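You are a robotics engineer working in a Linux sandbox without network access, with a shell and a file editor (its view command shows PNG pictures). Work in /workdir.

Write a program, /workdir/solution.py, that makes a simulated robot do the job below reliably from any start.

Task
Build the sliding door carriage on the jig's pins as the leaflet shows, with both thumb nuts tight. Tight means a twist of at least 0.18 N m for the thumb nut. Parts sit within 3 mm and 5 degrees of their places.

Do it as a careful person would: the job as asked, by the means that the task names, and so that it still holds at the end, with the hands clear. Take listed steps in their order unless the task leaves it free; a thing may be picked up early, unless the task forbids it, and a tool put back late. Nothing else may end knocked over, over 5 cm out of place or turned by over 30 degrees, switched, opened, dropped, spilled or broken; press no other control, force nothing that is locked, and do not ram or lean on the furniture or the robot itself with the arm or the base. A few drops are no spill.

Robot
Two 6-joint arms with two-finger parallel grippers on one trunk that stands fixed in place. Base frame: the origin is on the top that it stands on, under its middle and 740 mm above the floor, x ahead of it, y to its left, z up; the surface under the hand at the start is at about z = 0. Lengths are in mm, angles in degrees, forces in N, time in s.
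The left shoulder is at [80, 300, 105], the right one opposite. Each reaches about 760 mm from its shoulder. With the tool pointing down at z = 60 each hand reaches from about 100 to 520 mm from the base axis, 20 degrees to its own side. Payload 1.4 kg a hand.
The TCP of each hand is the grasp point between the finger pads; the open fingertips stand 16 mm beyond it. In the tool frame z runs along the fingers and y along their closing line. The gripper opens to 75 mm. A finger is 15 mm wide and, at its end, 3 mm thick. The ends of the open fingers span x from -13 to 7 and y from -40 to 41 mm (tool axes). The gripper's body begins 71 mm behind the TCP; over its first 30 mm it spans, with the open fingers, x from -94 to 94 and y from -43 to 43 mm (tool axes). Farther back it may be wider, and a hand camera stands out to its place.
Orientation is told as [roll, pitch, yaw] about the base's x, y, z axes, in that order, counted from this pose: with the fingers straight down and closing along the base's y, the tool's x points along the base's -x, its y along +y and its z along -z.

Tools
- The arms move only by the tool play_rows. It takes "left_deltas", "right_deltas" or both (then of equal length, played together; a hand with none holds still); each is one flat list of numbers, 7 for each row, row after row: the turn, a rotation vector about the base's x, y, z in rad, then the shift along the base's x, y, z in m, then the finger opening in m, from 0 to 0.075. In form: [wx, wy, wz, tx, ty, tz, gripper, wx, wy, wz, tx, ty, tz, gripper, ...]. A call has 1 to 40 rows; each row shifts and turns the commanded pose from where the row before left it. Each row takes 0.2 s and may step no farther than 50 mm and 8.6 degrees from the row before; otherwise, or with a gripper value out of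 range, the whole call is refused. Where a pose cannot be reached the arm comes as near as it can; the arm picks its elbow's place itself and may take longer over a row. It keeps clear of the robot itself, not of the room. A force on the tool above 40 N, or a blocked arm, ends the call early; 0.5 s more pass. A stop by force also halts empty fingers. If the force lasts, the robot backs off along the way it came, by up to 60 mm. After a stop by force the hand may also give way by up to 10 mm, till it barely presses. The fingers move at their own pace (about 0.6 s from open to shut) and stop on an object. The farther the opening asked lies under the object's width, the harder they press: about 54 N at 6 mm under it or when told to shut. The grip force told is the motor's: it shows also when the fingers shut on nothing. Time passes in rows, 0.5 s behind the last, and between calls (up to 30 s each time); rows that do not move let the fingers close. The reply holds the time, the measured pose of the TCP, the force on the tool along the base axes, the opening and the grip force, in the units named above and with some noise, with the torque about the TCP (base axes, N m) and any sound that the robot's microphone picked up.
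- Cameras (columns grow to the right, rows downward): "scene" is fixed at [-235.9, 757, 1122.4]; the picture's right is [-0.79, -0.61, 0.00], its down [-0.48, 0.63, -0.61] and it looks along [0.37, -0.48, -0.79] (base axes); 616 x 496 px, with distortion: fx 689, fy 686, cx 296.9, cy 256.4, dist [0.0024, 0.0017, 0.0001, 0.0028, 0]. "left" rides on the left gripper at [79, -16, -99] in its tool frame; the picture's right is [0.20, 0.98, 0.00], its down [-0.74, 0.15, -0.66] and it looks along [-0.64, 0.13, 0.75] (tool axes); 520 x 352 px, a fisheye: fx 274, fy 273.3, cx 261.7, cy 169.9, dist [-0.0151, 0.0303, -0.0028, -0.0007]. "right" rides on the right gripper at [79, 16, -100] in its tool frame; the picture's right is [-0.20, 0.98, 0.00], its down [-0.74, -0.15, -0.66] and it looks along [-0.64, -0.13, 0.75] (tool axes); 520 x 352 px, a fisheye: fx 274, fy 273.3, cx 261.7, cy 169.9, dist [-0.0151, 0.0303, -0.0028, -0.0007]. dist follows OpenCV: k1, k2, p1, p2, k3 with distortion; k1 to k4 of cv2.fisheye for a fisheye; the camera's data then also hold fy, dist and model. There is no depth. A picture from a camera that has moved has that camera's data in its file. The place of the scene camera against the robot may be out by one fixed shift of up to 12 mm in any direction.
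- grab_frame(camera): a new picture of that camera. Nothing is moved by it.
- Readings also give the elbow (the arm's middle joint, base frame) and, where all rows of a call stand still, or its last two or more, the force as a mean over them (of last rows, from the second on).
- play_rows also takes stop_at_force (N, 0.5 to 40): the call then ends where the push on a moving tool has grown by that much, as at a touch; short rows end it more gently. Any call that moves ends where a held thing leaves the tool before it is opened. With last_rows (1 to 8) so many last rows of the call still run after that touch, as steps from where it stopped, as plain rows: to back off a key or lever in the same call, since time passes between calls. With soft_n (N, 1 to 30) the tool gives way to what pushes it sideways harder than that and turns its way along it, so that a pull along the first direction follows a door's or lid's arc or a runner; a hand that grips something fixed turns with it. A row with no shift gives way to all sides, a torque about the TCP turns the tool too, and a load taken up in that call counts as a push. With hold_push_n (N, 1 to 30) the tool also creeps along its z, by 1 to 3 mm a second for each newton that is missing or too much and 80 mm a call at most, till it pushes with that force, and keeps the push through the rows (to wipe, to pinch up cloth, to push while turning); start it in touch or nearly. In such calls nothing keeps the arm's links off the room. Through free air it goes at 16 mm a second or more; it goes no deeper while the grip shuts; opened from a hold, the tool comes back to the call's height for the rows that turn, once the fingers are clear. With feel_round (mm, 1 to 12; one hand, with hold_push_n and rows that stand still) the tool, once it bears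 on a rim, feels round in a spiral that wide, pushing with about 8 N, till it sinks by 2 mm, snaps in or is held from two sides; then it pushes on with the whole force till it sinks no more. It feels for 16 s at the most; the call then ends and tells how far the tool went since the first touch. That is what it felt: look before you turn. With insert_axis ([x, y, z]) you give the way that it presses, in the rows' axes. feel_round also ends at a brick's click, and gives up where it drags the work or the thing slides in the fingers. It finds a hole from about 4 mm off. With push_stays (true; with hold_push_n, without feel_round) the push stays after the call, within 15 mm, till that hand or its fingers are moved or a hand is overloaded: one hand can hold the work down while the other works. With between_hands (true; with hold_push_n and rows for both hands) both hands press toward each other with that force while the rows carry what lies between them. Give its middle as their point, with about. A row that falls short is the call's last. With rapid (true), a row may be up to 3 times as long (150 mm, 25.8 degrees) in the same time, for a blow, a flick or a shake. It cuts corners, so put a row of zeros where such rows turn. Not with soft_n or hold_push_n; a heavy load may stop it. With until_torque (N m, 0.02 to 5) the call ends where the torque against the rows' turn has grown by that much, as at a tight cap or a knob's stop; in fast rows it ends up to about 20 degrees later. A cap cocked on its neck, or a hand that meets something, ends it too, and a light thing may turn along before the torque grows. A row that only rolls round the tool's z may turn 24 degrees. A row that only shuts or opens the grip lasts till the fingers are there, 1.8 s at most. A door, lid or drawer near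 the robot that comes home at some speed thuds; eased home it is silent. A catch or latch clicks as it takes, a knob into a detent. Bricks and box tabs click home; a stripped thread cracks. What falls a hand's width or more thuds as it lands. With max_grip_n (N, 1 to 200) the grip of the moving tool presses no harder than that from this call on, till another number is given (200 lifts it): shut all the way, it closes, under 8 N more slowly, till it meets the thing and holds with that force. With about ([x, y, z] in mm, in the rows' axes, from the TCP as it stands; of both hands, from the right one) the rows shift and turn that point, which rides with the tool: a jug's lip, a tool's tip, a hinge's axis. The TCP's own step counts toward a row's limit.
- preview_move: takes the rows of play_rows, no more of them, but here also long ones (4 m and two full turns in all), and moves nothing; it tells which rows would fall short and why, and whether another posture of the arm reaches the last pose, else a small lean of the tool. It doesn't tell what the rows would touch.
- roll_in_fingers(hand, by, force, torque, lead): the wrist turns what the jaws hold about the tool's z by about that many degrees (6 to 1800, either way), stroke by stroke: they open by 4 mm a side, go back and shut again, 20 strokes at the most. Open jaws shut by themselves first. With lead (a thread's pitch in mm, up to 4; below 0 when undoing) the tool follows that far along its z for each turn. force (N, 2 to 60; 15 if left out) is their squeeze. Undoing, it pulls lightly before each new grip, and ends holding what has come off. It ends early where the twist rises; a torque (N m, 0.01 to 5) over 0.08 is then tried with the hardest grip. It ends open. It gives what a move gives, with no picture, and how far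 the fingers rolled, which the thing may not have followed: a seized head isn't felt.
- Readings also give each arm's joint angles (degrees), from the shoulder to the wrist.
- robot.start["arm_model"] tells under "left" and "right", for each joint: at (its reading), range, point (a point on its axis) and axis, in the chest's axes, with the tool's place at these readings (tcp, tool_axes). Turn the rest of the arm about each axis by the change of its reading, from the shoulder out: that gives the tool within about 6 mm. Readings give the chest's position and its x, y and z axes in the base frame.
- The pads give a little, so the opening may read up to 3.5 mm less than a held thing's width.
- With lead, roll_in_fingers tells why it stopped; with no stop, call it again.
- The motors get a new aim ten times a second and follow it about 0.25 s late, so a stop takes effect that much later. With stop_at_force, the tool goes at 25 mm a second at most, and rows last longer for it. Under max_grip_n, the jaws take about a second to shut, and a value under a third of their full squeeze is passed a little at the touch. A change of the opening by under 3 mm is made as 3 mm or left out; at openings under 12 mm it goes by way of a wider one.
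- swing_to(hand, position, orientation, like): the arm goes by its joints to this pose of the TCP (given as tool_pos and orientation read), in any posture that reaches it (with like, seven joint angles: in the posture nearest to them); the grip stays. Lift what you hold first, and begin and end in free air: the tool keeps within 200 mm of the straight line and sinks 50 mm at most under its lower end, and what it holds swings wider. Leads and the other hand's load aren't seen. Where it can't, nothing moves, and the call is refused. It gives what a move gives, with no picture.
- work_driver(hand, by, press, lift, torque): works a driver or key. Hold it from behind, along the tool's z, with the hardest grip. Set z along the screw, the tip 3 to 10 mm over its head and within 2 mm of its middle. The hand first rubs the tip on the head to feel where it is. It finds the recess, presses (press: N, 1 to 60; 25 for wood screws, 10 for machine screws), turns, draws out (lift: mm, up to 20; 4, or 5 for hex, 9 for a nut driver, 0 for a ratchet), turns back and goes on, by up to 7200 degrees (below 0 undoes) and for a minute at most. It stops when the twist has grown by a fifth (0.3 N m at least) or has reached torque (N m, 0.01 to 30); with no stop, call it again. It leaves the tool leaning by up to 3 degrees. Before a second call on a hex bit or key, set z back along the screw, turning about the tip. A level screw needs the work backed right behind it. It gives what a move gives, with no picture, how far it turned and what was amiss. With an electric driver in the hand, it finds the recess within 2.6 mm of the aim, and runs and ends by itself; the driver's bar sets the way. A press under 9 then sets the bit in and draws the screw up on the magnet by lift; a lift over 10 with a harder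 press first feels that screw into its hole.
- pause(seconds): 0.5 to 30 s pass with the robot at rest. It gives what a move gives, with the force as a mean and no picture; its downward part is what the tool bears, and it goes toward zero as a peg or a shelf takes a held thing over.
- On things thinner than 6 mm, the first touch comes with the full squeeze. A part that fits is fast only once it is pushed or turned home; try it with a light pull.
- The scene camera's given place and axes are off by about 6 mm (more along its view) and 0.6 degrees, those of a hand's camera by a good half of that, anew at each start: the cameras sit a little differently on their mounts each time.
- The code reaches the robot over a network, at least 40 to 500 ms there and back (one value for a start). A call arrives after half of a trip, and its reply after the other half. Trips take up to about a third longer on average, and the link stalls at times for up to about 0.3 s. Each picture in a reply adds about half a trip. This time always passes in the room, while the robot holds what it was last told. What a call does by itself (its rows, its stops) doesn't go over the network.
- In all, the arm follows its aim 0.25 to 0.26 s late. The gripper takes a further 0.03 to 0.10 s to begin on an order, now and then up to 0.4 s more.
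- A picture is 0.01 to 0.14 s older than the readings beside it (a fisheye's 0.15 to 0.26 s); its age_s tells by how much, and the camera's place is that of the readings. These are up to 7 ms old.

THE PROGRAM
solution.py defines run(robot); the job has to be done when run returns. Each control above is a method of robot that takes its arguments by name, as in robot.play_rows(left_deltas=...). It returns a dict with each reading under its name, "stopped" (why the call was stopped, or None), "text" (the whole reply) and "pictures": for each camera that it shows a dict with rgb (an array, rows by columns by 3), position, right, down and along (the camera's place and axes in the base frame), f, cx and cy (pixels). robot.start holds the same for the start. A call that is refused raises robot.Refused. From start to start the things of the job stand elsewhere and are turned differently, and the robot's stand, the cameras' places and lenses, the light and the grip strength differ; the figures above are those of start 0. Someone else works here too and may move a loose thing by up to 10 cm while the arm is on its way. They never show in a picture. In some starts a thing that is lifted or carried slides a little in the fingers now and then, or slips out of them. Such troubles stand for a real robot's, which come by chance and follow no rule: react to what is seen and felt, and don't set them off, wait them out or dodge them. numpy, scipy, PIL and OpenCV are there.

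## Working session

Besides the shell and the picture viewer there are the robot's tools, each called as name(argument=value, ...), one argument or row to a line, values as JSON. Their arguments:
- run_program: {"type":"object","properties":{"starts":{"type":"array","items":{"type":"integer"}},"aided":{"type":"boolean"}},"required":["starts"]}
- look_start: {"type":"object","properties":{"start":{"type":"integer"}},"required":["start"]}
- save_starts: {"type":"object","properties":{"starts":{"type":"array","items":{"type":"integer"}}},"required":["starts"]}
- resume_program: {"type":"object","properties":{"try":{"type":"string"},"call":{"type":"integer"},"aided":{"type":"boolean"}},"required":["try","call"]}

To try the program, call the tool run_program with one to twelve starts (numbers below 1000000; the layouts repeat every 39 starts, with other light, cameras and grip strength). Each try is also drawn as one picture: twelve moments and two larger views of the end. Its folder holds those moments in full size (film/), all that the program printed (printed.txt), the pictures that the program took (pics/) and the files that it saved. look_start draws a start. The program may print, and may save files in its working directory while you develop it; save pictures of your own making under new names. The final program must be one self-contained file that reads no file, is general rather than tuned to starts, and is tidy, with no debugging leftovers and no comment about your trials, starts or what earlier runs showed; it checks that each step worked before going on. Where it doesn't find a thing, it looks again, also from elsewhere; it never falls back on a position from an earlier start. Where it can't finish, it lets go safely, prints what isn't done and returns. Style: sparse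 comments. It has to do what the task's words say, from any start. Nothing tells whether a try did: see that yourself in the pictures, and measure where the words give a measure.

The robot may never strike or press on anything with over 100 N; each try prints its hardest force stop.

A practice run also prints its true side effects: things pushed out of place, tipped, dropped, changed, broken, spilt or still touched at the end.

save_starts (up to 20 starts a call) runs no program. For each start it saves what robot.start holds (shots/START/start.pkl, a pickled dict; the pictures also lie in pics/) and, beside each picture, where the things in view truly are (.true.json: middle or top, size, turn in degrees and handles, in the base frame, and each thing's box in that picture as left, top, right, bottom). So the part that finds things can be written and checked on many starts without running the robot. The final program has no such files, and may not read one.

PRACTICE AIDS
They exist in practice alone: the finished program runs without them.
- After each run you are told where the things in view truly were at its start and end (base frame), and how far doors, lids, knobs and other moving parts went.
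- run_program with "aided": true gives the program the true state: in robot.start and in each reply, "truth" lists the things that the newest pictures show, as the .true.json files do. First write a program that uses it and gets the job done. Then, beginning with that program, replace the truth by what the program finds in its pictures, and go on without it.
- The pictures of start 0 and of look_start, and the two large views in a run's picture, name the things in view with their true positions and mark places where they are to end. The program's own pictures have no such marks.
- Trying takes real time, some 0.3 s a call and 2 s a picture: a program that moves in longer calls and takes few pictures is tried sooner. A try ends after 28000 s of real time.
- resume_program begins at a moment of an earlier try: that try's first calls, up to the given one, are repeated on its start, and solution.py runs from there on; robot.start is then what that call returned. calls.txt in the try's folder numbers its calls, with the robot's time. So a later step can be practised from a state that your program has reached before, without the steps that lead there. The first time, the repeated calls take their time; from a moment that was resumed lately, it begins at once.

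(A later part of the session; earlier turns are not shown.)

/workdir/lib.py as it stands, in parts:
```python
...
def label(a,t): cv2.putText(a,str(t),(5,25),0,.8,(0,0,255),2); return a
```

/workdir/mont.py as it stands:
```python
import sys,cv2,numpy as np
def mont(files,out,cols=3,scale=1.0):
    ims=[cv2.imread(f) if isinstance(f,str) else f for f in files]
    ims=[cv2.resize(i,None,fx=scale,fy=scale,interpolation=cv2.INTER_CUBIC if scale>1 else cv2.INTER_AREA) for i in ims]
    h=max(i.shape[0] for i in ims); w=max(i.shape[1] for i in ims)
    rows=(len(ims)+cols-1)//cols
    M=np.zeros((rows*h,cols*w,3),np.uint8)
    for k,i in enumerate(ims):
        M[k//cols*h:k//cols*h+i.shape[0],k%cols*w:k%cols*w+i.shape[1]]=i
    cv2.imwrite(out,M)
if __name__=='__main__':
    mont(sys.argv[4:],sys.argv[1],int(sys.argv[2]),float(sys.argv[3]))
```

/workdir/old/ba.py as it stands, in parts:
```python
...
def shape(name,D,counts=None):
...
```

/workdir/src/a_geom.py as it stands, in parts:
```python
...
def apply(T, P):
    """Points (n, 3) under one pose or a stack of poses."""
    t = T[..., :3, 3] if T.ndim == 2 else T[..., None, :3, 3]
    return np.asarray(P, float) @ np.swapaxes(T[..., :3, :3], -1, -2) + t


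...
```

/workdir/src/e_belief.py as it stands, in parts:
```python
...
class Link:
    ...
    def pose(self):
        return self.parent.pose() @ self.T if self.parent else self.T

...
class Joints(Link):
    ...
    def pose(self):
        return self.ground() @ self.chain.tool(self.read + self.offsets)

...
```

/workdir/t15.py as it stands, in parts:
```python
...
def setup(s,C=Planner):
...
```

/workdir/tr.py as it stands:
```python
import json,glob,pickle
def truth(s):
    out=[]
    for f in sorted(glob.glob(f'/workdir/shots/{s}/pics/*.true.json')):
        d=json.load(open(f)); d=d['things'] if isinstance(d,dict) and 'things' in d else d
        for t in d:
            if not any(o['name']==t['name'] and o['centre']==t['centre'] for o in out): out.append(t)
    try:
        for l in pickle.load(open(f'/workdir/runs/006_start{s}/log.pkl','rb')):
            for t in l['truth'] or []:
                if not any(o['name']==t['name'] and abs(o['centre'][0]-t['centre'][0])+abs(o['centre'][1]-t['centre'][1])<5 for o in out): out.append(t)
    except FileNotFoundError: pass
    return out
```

```bash
cd /workdir
grep -v -e '    at' -e descended runs/009_start4/log.txt | cut -c1-150 | head -70; python3 -c "
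from tr import *
print(truth(4))" 2>&1 | head -20; cat lib.py | head -60
```

```text
   0     0    1   plant leaflet [510. -83.   0.] -90
   0     0    2   plant jig [ 376. -121.   -0.] -90
   0     0    2   plant frame [ 229. -148.   -0.] 60
   0     0    3   plant wheel [ 233. -295.   -0.] 0
   0     0    3   plant nut [305.  71.  -0.] 0
   0     0    3   plant nut [ 464. -153.   -0.] 0
   0     0    3 look s lea:0.99 jig:0.91 fra:0.93 whe:0.86 nut:0.69 nut:0.72 
   7    15    4   plant bar [ 506. -476.    0.] 176
   7    15    4   plant block [ 344. -543.   -0.] 77
   7    15    4   plant buffer [ 452. -322.    0.] 146
   7    15    5 look s jig:0.91 fra:0.93 whe:0.86 nut:0.73 res:0.91 lea:0.99 bar:0.93 blo:0.87 buf:0.83 
  10    23    5 look l jig:0.87 fra:0.91 bar:0.88 blo:0.81 buf:0.79 whe:0.86 res:0.90 lea:0.98 
  12    27    6   plant wheel [530. 182.  -0.] 0
  12    27    6 look l jig:0.90 bar:0.93 blo:0.89 buf:0.85 nut:0.41 nut:0.79 lea:0.98 whe:0.90 
  14    33    6 look l jig:0.88 fra:0.89 bar:0.84 buf:0.80 whe:0.88 nut:0.80 res:0.85 lea:0.97 
  19    46    7 look r jig:0.82 buf:0.95 whe:0.86 nut:0.67 nut:0.66 res:0.92 lea:0.97 
  21    50    8 look r jig:0.90 fra:0.84 nut:0.75 nut:0.72 res:0.85 lea:0.97 
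  23    56    8 look r jig:0.85 bar:0.90 blo:0.82 buf:0.81 whe:0.71 lea:0.97 
  28    63    8 look l  
  31    66    9   plant wiper [233. 301.   0.] -93
  31    66    9 look l whe:0.86 res:0.87 wip:0.95 
  36    72    9 look r bar:0.80 blo:0.93 
  38    78    9 look r whe:0.79 lea:0.98 
  39    78   10 look s jig:0.91 fra:0.94 bar:0.93 blo:0.71 buf:0.83 whe:0.87 whe:0.49 nut:0.72 res:0.93 lea:0.92 
  41    81   10 look r bar:0.94 lea:0.96 
  44    85   10 look r jig:0.86 blo:0.83 buf:0.80 whe:0.78 nut:0.65 res:0.82 lea:0.91 
  47    89   11 look r whe:0.86 nut:0.73 res:0.90 lea:0.00 
  49    92   11 look r wip:0.89 whe:0.87 res:0.85 lea:0.98 
  54   102   11 look l  
  55   102   12 look s jig:0.91 fra:0.93 bar:0.93 blo:0.88 buf:0.83 whe:0.89 whe:0.83 nut:0.67 nut:0.73 res:0.94 lea:0.98 
  57   107   12 look l whe:0.89 
  59   109   12 look l jig:0.90 whe:0.88 nut:0.77 lea:0.93 
  63   125   12 look l  
  69   138   13 look r blo:0.84 res:0.83 
  72   143   13 look r jig:0.86 bar:0.92 blo:0.90 buf:0.93 nut:0.69 lea:0.98 
  73   143   14 look s jig:0.91 fra:0.93 bar:0.90 blo:0.84 buf:0.83 whe:0.86 whe:0.47 nut:0.72 res:0.91 lea:0.98 
  73   143   14 CHECKPOINT frame
  73   143   14 plan frame 0.75 right [ 231.5 -152.2    0.1] tilt 12 w52/68 seat [  0. -11.  18.]
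  75   148   14 look r jig:0.86 fra:0.76 buf:0.87 nut:0.68 lea:0.96 
  75   148   14 plan frame 0.68 right [ 231.4 -152.     0.1] tilt 12 w52/68 seat [  0. -11.  18.]
  77   150   14 look r jig:0.90 fra:0.72 nut:0.53 
  81   155   14   grip 44.0 -> 51.5 [ 0.  -0.4  1.9] 58.6
  83   158   15 look r jig:0.84 fra:0.64 buf:0.85 nut:0.74 lea:0.97 held [ 0.21 -0.03 -0.18  0.26 -0.14 -0.5 ]
  87   168   15 look r jig:0.91 fra:0.48 nut:0.59 held [ 0.1   0.57 -0.11  0.37 -0.04  0.04]
  92   172   15 look r jig:0.98 fra:0.52 nut:0.59 held [-0.02  0.68 -0.06  0.42  0.02  0.26]
  92   172   15 insert frame 14
  98   177   15 home
 102   180   15   grip 62.0 -> 61.4 [-1.   0.2 -0.5] 0.1
 104   182   16   plant bush [457. -75.  -0.] 0
 104   182   16 look r jig:0.85 fra:0.74 nut:0.58 bus:0.75 
 104   182   16 PUT frame [ -1.03 -10.13  18.65] tilt 0.4 yaw -0.3
 104   182   16 CHECKPOINT bush
 104   182   16 plan bush 1.05 right [457.1 -75.1  -0. ] tilt 8 w14/20 seat [-43.   0.   8.]
 106   188   17 look r jig:0.84 fra:0.74 bar:0.91 buf:0.88 nut:0.53 bus:0.51 lea:0.98 
 106   188   17 plan bush 1.01 right [457.  -75.1  -0. ] tilt 8 w14/20 seat [-43.   0.   8.]
 108   191   18 look r jig:0.85 fra:0.73 bar:0.86 buf:0.75 nut:0.66 lea:0.97 
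 108   191   18   forget bush [457. -75.  -0.] 0
 110   194   18 look r jig:0.90 fra:0.76 bar:0.94 buf:0.95 whe:0.85 nut:0.63 nut:0.74 lea:0.98 
 112   196   18 look r jig:0.85 fra:0.84 wip:0.75 buf:0.91 whe:0.91 nut:0.64 nut:0.77 res:0.91 lea:0.97 
 114   199   19 look r whe:0.61 lea:0.99 
 116   202   19 look r whe:0.86 nut:0.83 res:0.89 lea:0.00 
 118   206   19 look r jig:0.92 fra:0.86 blo:0.78 whe:0.76 nut:0.42 nut:0.68 res:0.86 lea:0.97 
 119   206   20 look s jig:0.88 fra:0.87 blo:0.86 buf:0.83 whe:0.82 whe:0.49 nut:0.73 lea:0.98 
 121   210   20 look r jig:0.86 fra:0.70 bar:0.92 blo:0.90 buf:0.94 nut:0.76 lea:0.97 
 126   216   20 look l  
 129   222   21 look l jig:0.88 whe:0.83 nut:0.74 lea:0.96 
 131   224   21 look l jig:0.89 fra:0.81 bar:0.85 blo:0.83 buf:0.79 whe:0.76 nut:0.80 lea:0.99 
 134   233   21 look l  
 135   233   21 look s jig:0.91 fra:0.86 bar:0.93 blo:0.88 buf:0.83 whe:0.69 nut:0.73 res:0.91 lea:0.98 
 141   247   22 look r  
[{'name': 'carriage frame', 'centre': [222.0, -151.0, 22.0], 'size': [170.0, 76.0, 44.0], 'yaw': 60.0, 'tilt': 0, 'foot_top_z': [0.0, 44.0]}, {'name': 'axle bush', 'centre': [460.0, -18.0, 10.0], 'size': [22.0, 22.0, 19.0], 'yaw': 3.0, 'tilt': 0, 'foot_top_z': [0.0, 19.0], 'box': [-16, 79, 7, 103]}, {'name': 'grooved door wheel', 'centre': [533.0, 176.0, 8.0], 'size': [44.0, 44.0, 15.0], 'yaw': -68.0, 'tilt': 0, 'foot_top_z': [0.0, 15.0], 'box': [112, 153, 150, 190]}, {'name': 'axle bush', 'centre': [457.0, -80.0, 10.0], 'size': [22.0, 22.0, 19.0], 'yaw': -89.0, 'tilt': 0, 'foot_top_z': [0.0, 19.0], 'box': [-44, 78, -23, 96]}, {'name': 'grooved door wheel', 'centre': [237.0, -304.0, 8.0], 'size': [44.0, 44.0, 15.0], 'yaw': -91.0, 'tilt': 0, 'foot_top_z': [0.0, 15.0]}, {'name': 'anti-jump block', 'centre': [356.0, -553.0, 9.0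], 'size': [26.0, 54.0, 18.0], 'yaw': 77.0, 'tilt': 0, 'foot_top_z': [0.0, 18.0]}, {'name': 'end buffer', 'centre': [448.0, -325.0, 9.0], 'size': [35.0, 34.0, 18.0], 'yaw': 146.0, 'tilt': 0, 'foot_top_z': [0.0, 18.0]}, {'name': 'track wiper', 'centre': [233.0, 300.0, 9.0], 'size': [31.0, 40.0, 18.0], 'yaw': -92.0, 'tilt': 0, 'foot_top_z': [0.0, 18.0], 'box': [299, -144, 393, -67]}, {'name': 'cover bar', 'centre': [510.0, -485.0, 9.0], 'size': [170.0, 28.0, 17.0], 'yaw': 177.0, 'tilt': 0, 'foot_top_z': [0.0, 17.0]}, {'name': 'thumb nut', 'centre': [308.0, 61.0, 8.0], 'size': [28.0, 28.0, 16.0], 'yaw': -8.0, 'tilt': 0, 'foot_top_z': [0.0, 16.0], 'box': [-1, -80, 60, -17]}, {'name': 'thumb nut', 'centre': [469.0, -163.0, 8.0], 'size': [28.0, 28.0, 16.0], 'yaw': 149.0, 'tilt': 0, 'foot_top_z': [0.0, 16.0]}, {'name': 'leaflet', 'centre': [608.0, -89.0, 133.0], 'size': [420.0, 193.0, 265.0], 'yaw': -89.0, 'tilt': 0, 'foot_top_z': [0.0, 265.0], 'box': [-53, 75, 152, 439]}, {'name': 'taped screw carton', 'centre': [750.0, 410.0, 30.0], 'size': [110.0, 80.0, 60.0], 'yaw': -84.0, 'tilt': 0, 'foot_top_z': [0.0, 60.0], 'box': [240, 274, 310, 313]}]
import glob,pickle,sys,time
exec(''.join(open(f).read() for f in sorted(glob.glob('/workdir/src/[a-y]_*.py'))))
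from mont import mont
from tr import truth
np.set_printoptions(linewidth=200,suppress=True,precision=2)
def start(s): return pickle.load(open(f'/workdir/shots/{s}/start.pkl','rb'))
class Fake:
    def __init__(s,k): s.start=start(k)
KIND={'carriage frame':'frame','axle bush':'bush','grooved door wheel':'wheel','anti-jump block':'block','end buffer':'buffer','track wiper':'wiper','cover bar':'bar','thumb nut':'nut','leaflet':'leaflet'}
OFF=dict(frame=(0,12),block=(0,-9),buffer=(8.5,0),wiper=(-6.5,0),leaflet=(0,96))
def tpose(t):
    o=OFF.get(KIND[t['name']],(0,0)); return flat(t['centre'][0],t['centre'][1],rad(t['yaw']))@shift(-o[0],-o[1])
def draw(w,p,s=1.5,things=None):
    a=p.rgb[...,::-1].copy(); a[p.hidden>0]=a[p.hidden>0]*.7+[60,0,40]
    a=cv2.resize(a.clip(0,255).astype(np.uint8),None,fx=s,fy=s,interpolation=cv2.INTER_CUBIC)
    for t in things or w.things:
        T=inv(p.camera.pose())@t.pose(); E=w.sight(p,t.shape,T,t).edges(T)
        for u,v in p.project(apply(T,E[:,0])): cv2.circle(a,(int(((u+.5)*s-.5)*8),int(((v+.5)*s-.5)*8)),5,(0,255,0),-1,cv2.LINE_AA,3)
    return cv2.rotate(a,cv2.ROTATE_180) if p.fisheye else a
def label(a,t): cv2.putText(a,str(t),(5,25),0,.8,(0,0,255),2); return a
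```

```bash
cd /workdir; python3 mont.py v/m.png 2 0.9 runs/009_start4/L0012.jpg runs/009_start4/L0019.jpg runs/009_start4/L0106.jpg runs/009_start4/L0108.jpg; cat t7.py; ls runs/009_start4/pics | head; head -c 600 runs/009_start4/pics/*_right.json | head -30
```

```text
from lib import *
J=pickle.load(open('jigs.pkl','rb'))
def replay(s,d,verbose=True):
    w=World(Fake(s)); L=pickle.load(open(f'runs/{d}/log.pkl','rb')); A={a.name:a for a in w.arms}
    p=w.prepare(w.robot.start['pictures']['scene']); w.find_leaflet(p)
    for t in truth(s):
        if t['name'] in KIND and t['name']!='leaflet' and t['tilt']==0 and t['foot_top_z'][0]<2: w.add(KIND[t['name']],tpose(t),spread(.05,1,.5,.1))
    for t in w.things:
        if t.kind in ROUND: t.reset(None,t.T,spread(.05,0,.5,.1))
    def get(l):
        for a in w.arms: a.read(l['st'])
        return w.prepare(l['pic'],A.get(l['cam']))
    p=get([l for l in L if l['cam']=='scene'][0]); w.observe_all(p)
    if s==30: J[s]=flat(365,-20,-np.pi/2)
    w.add('jig',flat(*J[s][:2,3],heading(J[s])),spread(.05,2,15,.1))
    out=[]
    for l in sorted(L,key=lambda l:{'':0,'jig':1}.get(l['tag'],2))*1:
        p=get(l); t=time.time(); r=w.observe_all(p); t=time.time()-t
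        if verbose: print(l['cam'][0],l['tag'],'%.1fs'%t,' '.join('%s:%.2f/%.0f/%.1f'%(k.kind[:3],*k.debug[:3]) for k,v in r.items() if v is not None))
        out.append((l,p,p.camera.pose(),r,draw(w,p) if verbose else None)); p._ridges={}; p._colours={}
    return w,out
if __name__=='__main__':
    s=int(sys.argv[1]); w,out=replay(s,f'006_start{s}')
    for a in w.arms: print(deg(a.joints.offsets),a.joints.parent.T[:3,3]-a.chain.base,twist(a.flange.T))
    mont([o[4] for o in out[2:8]],'v/a.png',3,.8)
000_left.json
000_left.png
000_right.json
000_right.png
000_scene.json
000_scene.png
009_scene.json
009_scene.png
013_left.json
013_left.png
==> runs/009_start4/pics/000_right.json <==
{"position": [320.1, -279.8, 224.0], "right": [0.2038, 0.979, -0.0034], "down": [0.757, -0.1554, 0.6347], "along": [0.6209, -0.1319, -0.7728], "f": 274.0, "cx": 261.7, "cy": 169.9, "fy": 273.3, "dist": [-0.0151, 0.0303, -0.0028, -0.0007], "model": "fisheye", "age_s": 0.239}
==> runs/009_start4/pics/025_right.json <==
{"position": [221.6, -191.3, 218.6], "right": [-0.2984, 0.9536, 0.0406], "down": [0.5881, 0.1502, 0.7947], "along": [0.7517, 0.261, -0.6057], "f": 274.0, "cx": 261.7, "cy": 169.9, "fy": 273.3, "dist": [-0.0151, 0.0303, -0.0028, -0.0007], "model": "fisheye", "age_s": 0.216}
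==> runs/009_start4/pics/027_right.json <==
{"position": [314.6, -223.3, 199.2], "right": [-0.8995, 0.4008, -0.1741], "down": [0.1393, 0.6405, 0.7552], "along": [0.4142, 0.6551, -0.6319], "f": 274.0, "cx": 261.7, "cy": 169.9, "fy": 273.3, "dist": [-0.0151, 0.0303, -0.0028, -0.0007], "model": "fisheye", "age_s": 0.229}
==> runs/009_start4/pics/030_right.json <==
{"position": [277.3, -105.6, 196.6], "right": [0.5133, 0.8414, 0.1693], "down": [0.4919, -0.4501, 0.7453], "along": [0.7033, -0.2993, -0.6449], "f": 274.0, "cx": 261.7, "cy": 169.9, "fy": 273.3, "dist": [-0.0151, 0.0303, -0.0028, -0.0007], "model": "fisheye", "age_s": 0.235}
==> runs/009_start4/pics/046_right.json <==
{"position": [195.7, -492.5, 237.2], "right": [0.9531, 0.3028, -0.0018], "down": [0.1792, -0.5594, 0.8093], "along": [0.244, -0.7717, -0.5874], "f": 274.0, "cx": 261.7, "cy": 169.9, "fy": 273.3, "dist": [-0.0151, 0.0303, -0.0028, -0.0007], "model": "fisheye", "age_s": 0.235}
==> runs/009_start4/pics/049_right.json <==
{"position": [372.0, -174.7, 197.5], "right": [-0.1435, 0.9878, 0.0608], "down": [0.3604, -0.005, 0.9327], "along": [0.9217, 0.1557, -0.3553], "f": 274.0, "cx": 261.7, "cy": 169.9, "fy": 273.3, "dist": [-0.0151, 0.0303, -0.0028, -0.0007], "model": "fisheye", "age_s": 0.242}
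==> runs/009_start4/pics/052_right.json <==
{"position": [396.7, -281.3, 197.0], "right": [0.1952, 0.9791, 0.0581], "down": [0.3377, -0.1227, 0.9333], "along": [0.9208, -0.1626, -0.3546], "f": 274.0, "cx": 261.7, "cy": 169.9, "fy": 273.3, "dist": [-0.0151, 0.0303, -0.0028, -0.0007], "model": "fisheye", "age_s": 0.214}
==> runs/009_start4/pics/056_right.json <==
{"position": [157.6, -316.1, 243.8], "right": [0.5264, 0.8486, -0.0536], "down": [0.6716, -0.3763, 0.6383], "along": [0.5215, -0.3719, -0.7679], "f": 274.0, "cx": 261.7, "cy": 169.9, "fy": 273.3, "dist": [-0.0151, 0.0303, -0.0028, -0.0007], "model": "fisheye", "age_s": 0.238}
==> runs/009_start4/pics/059_right.json <==
{"position": [308.3, -78.7, 198.5], "right": [-0.4707, 0.8803, 0.0587], "down": [0.3482, 0.1242, 0.9292], "along": [0.8106, 0.4578, -0.365], "f": 274.0, "cx": 261.7, "cy": 169.9, "fy": 273.3, "dist": [-0.0151, 0.0303, -0.0028, -0.0007], "model": "fisheye", "age_s": 0.242}
==> runs/009_start4/pics/062_right.json <==
{"position": [220.4, -7.3, 196.2], "right": [-0.7456, 0.6636, 0.06], "down": [0.2787, 0.2289, 0.9327], "along": [0.6052, 0.7122, -0.3556], "f": 274.0, "cx": 261.7, "cy": 169.9, "fy": 273.3, "dist": [-0.0151, 0.0303, -0.0028, -0.0007], "model": "fisheye", "age_s": 0.216}
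==> runs/009_start4/pics/087_right.json <==
{"position": [99.0, -383.3, 245.3], "right": [0.9976, -0.0263, -0.0647], "down": [0.021, -0.7706, 0.6371], "along": [-0.0666, -0.6368, -0.7682], "f": 274.0, "cx": 261.7, "cy": 169.9, "fy": 273.3, "dist": [-0.0151, 0.0303, -0.0028, -0.0007], "model": "fisheye", "age_s": 0.24}
==> runs/009_start4/pics/091_right.json <==
{"position": [301.0, -283.7, 236.2], "right": [0.2111, 0.9775, 0.004], "down": [0.574, -0.1272, 0.8089], "along": [0.7912, -0.1685, -0.5879], "f": 274.0, "cx": 261.7, "cy": 169.9, "fy": 273.3, "dist": [-0.0151, 0.0303, -0.0028, -0.0007], "model": "fisheye", "age_s": 0.212}
==> runs/009_start4/pics/094_right.json <==
{"position": [196.8, -193.2, 202.3], "right": [-0.7545, 0.6496, -0.0933], "down": [0.546, 0.7002, 0.46], "along": [0.3641, 0.2961, -0.883], "f": 274.0, "cx": 261.7, "cy": 169.9, "fy": 273.3, "dist": [-0.0151, 0.0303, -0.0028, -0.0007], "model": "fisheye", "age_s": 0.215}
==> runs/009_start4/pics/096_right.json <==
{"position": [195.6, -194.4, 188.2], "right": [-0.757, 0.6468, -0.0926], "down": [0.5456, 0.7036, 0.4554], "along": [0.3596, 0.2942, -0.8855], "f": 274.0, "cx": 261.7, "cy": 169.9, "fy": 273.3, "dist": [-0.0151, 0.0303, -0.0028, -0.0007], "model": "fisheye", "age_s": 0.24}
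==> runs/009_start4/pics/103_right.json <==
{"position": [197.7, -193.8, 210.1], "right": [-0.7631, 0.64, -0.0909], "down": [0.5377, 0.7064, 0.4602], "along": [0.3587, 0.3023, -0.8831], "f": 274.0, "cx": 261.7, "cy": 169.9, "fy": 273.3, "dist": [-0.0151, 0.0303, -0.0028, -0.0007], "model": "fisheye", "age_s": 0.226}
```

View /workdir/v/m.png

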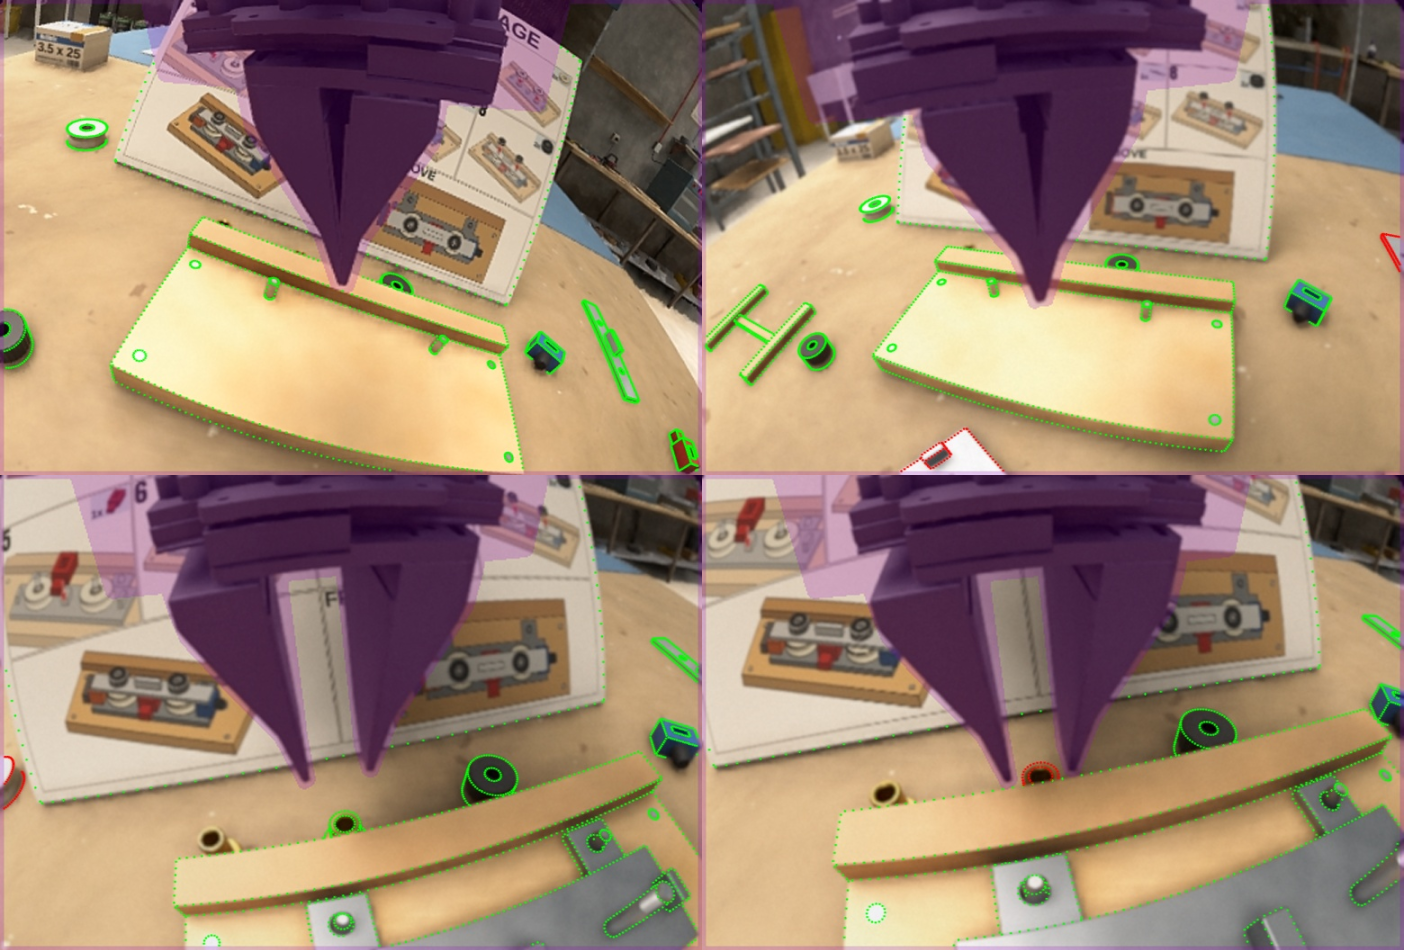

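```bash
cd /workdir; df -h /workdir | tail -1; cat t15.py; cat tr.py; python3 - <<'E'
import pickle
J=pickle.load(open('jigs.pkl','rb')); print(sorted(J))
E
```

```text
/dev/vda        252G  2.2G   79G   3% /
from lib import *
J=pickle.load(open('jigs.pkl','rb'))
SE={'frame':[None],'bush':[(-43,8),(43,8)],'wheel':[(-43,11),(43,11)],'block':[(0,8)],'wiper':[(-77,8)],'buffer':[(77,8)],'bar':[(0,27)],'nut':[(-43,32),(43,32)]}
def setup(s,C=Planner):
    w=C(Fake(s))
    for t in truth(s):
        if t['name'] in KIND:
            k=KIND[t['name']]
            if k=='leaflet': w.add(k,LEANING,np.zeros(6),Link(w.belief,None,tpose(t),np.zeros(6))); lf=tpose(t)
            else: w.add(k,shift(z=max(0,t['centre'][2]-SHAPES[k].centre[2]) if k in('frame','bar') else 0)@tpose(t),np.zeros(6))
    j=J[s] if s not in(11,13,30,34) else flat(*apply(lf,[0,-160,0])[:2],-np.pi/2)
    jig=w.add('jig',flat(*j[:2,3],heading(j)),np.zeros(6)); w.add('rests',np.eye(4),np.zeros(6),jig)
    return w,jig
if __name__=='__main__':
  for s in map(int,sys.argv[1:]):
    w,jig=setup(s); out=[]; t0=time.time(); fr=None
    for kind,L in SE.items():
        seats=[Seat(jig,shift(0,-11.2,18))] if kind=='frame' else [Seat(fr,shift(x,0,z)) for x,z in L]; n=0
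        while seats and n<6:
            n+=1
            c=w.choices(kind,seats) if w.loose(kind) else []
            if not c:
                out.append('!!'+kind.upper()); 
                if not w.loose(kind): break
                th=w.loose(kind)[0]; se=seats[0]
            else:
                c=c[0]; th,se=c.thing,c.seat
                if c.cost>1.5 or not se.parent: out.append('%s%s %s t%.0f c%.1f'%('' if se.parent else 'relay ',kind,c.arm.name[0],deg(lean(c.grasp)),c.cost))
            th.reset(se.parent,se.T,np.zeros(6)); seats=[x for x in seats if x is not se]
            if kind=='frame': fr=th
    print(s,'%.0fs'%(time.time()-t0),'; '.join(out),flush=True)
import json,glob,pickle
def truth(s):
    out=[]
    for f in sorted(glob.glob(f'/workdir/shots/{s}/pics/*.true.json')):
        d=json.load(open(f)); d=d['things'] if isinstance(d,dict) and 'things' in d else d
        for t in d:
            if not any(o['name']==t['name'] and o['centre']==t['centre'] for o in out): out.append(t)
    try:
        for l in pickle.load(open(f'/workdir/runs/006_start{s}/log.pkl','rb')):
            for t in l['truth'] or []:
                if not any(o['name']==t['name'] and abs(o['centre'][0]-t['centre'][0])+abs(o['centre'][1]-t['centre'][1])<5 for o in out): out.append(t)
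    except FileNotFoundError: pass
    return out
[0, 1, 2, 3, 4, 5, 6, 7, 8, 9, 10, 11, 12, 13, 14, 15, 16, 17, 18, 19, 20, 21, 22, 23, 24, 25, 26, 27, 28, 29, 30, 31, 32, 33, 34, 35, 36, 37, 38, 39]
```

```bash
cd /workdir; export OMP_NUM_THREADS=1 OPENBLAS_NUM_THREADS=1; cat > t16.py <<'E'
from t15 import *
def top(w,s,k=0.36):
    a=np.full((int(1100*k),int(1500*k),3),235,np.uint8)
    def px(P): return np.c_[(750-P[:,1])*k,(850-P[:,0])*k].astype(int)
    col=dict(jig=(120,180,220),rests=(120,180,220),leaflet=(200,200,200),frame=(90,90,90),bar=(150,150,120),bush=(0,160,200),wheel=(255,120,255),block=(0,0,255),wiper=(0,120,255),buffer=(255,0,0),nut=(0,0,0))
    for t in sorted(w.things,key=lambda t:t.kind not in('jig','rests','leaflet')):
        P=apply(t.pose(),t.shape.skin); P=P[(P[:,2]>-1)&(P[:,2]<(60 if t.kind=='leaflet' else 99))]
        for (u,v),p in zip(px(P),P): cv2.circle(a,(u,v),1,col[t.kind] if not(t.kind=='jig' and p[2]>20) else (40,100,150),-1)
    for arm in w.arms:
        c=tuple(px(arm.chain.base[None])[0]); cv2.circle(a,c,int(50*k),(0,0,0)); cv2.circle(a,c,int(464*k),(0,150,0)); cv2.circle(a,c,int(660*k),(0,150,0))
    cv2.rectangle(a,(0,0),a.shape[1::-1],(0,0,0)); return label(a,s)
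if __name__=='__main__': mont([top(setup(s)[0],s) for s in map(int,sys.argv[1:])],'v/m.png',3,1)
E
python3 t16.py 11 12 13 15 22 24 35 37 38
```

```text
(no output)
```

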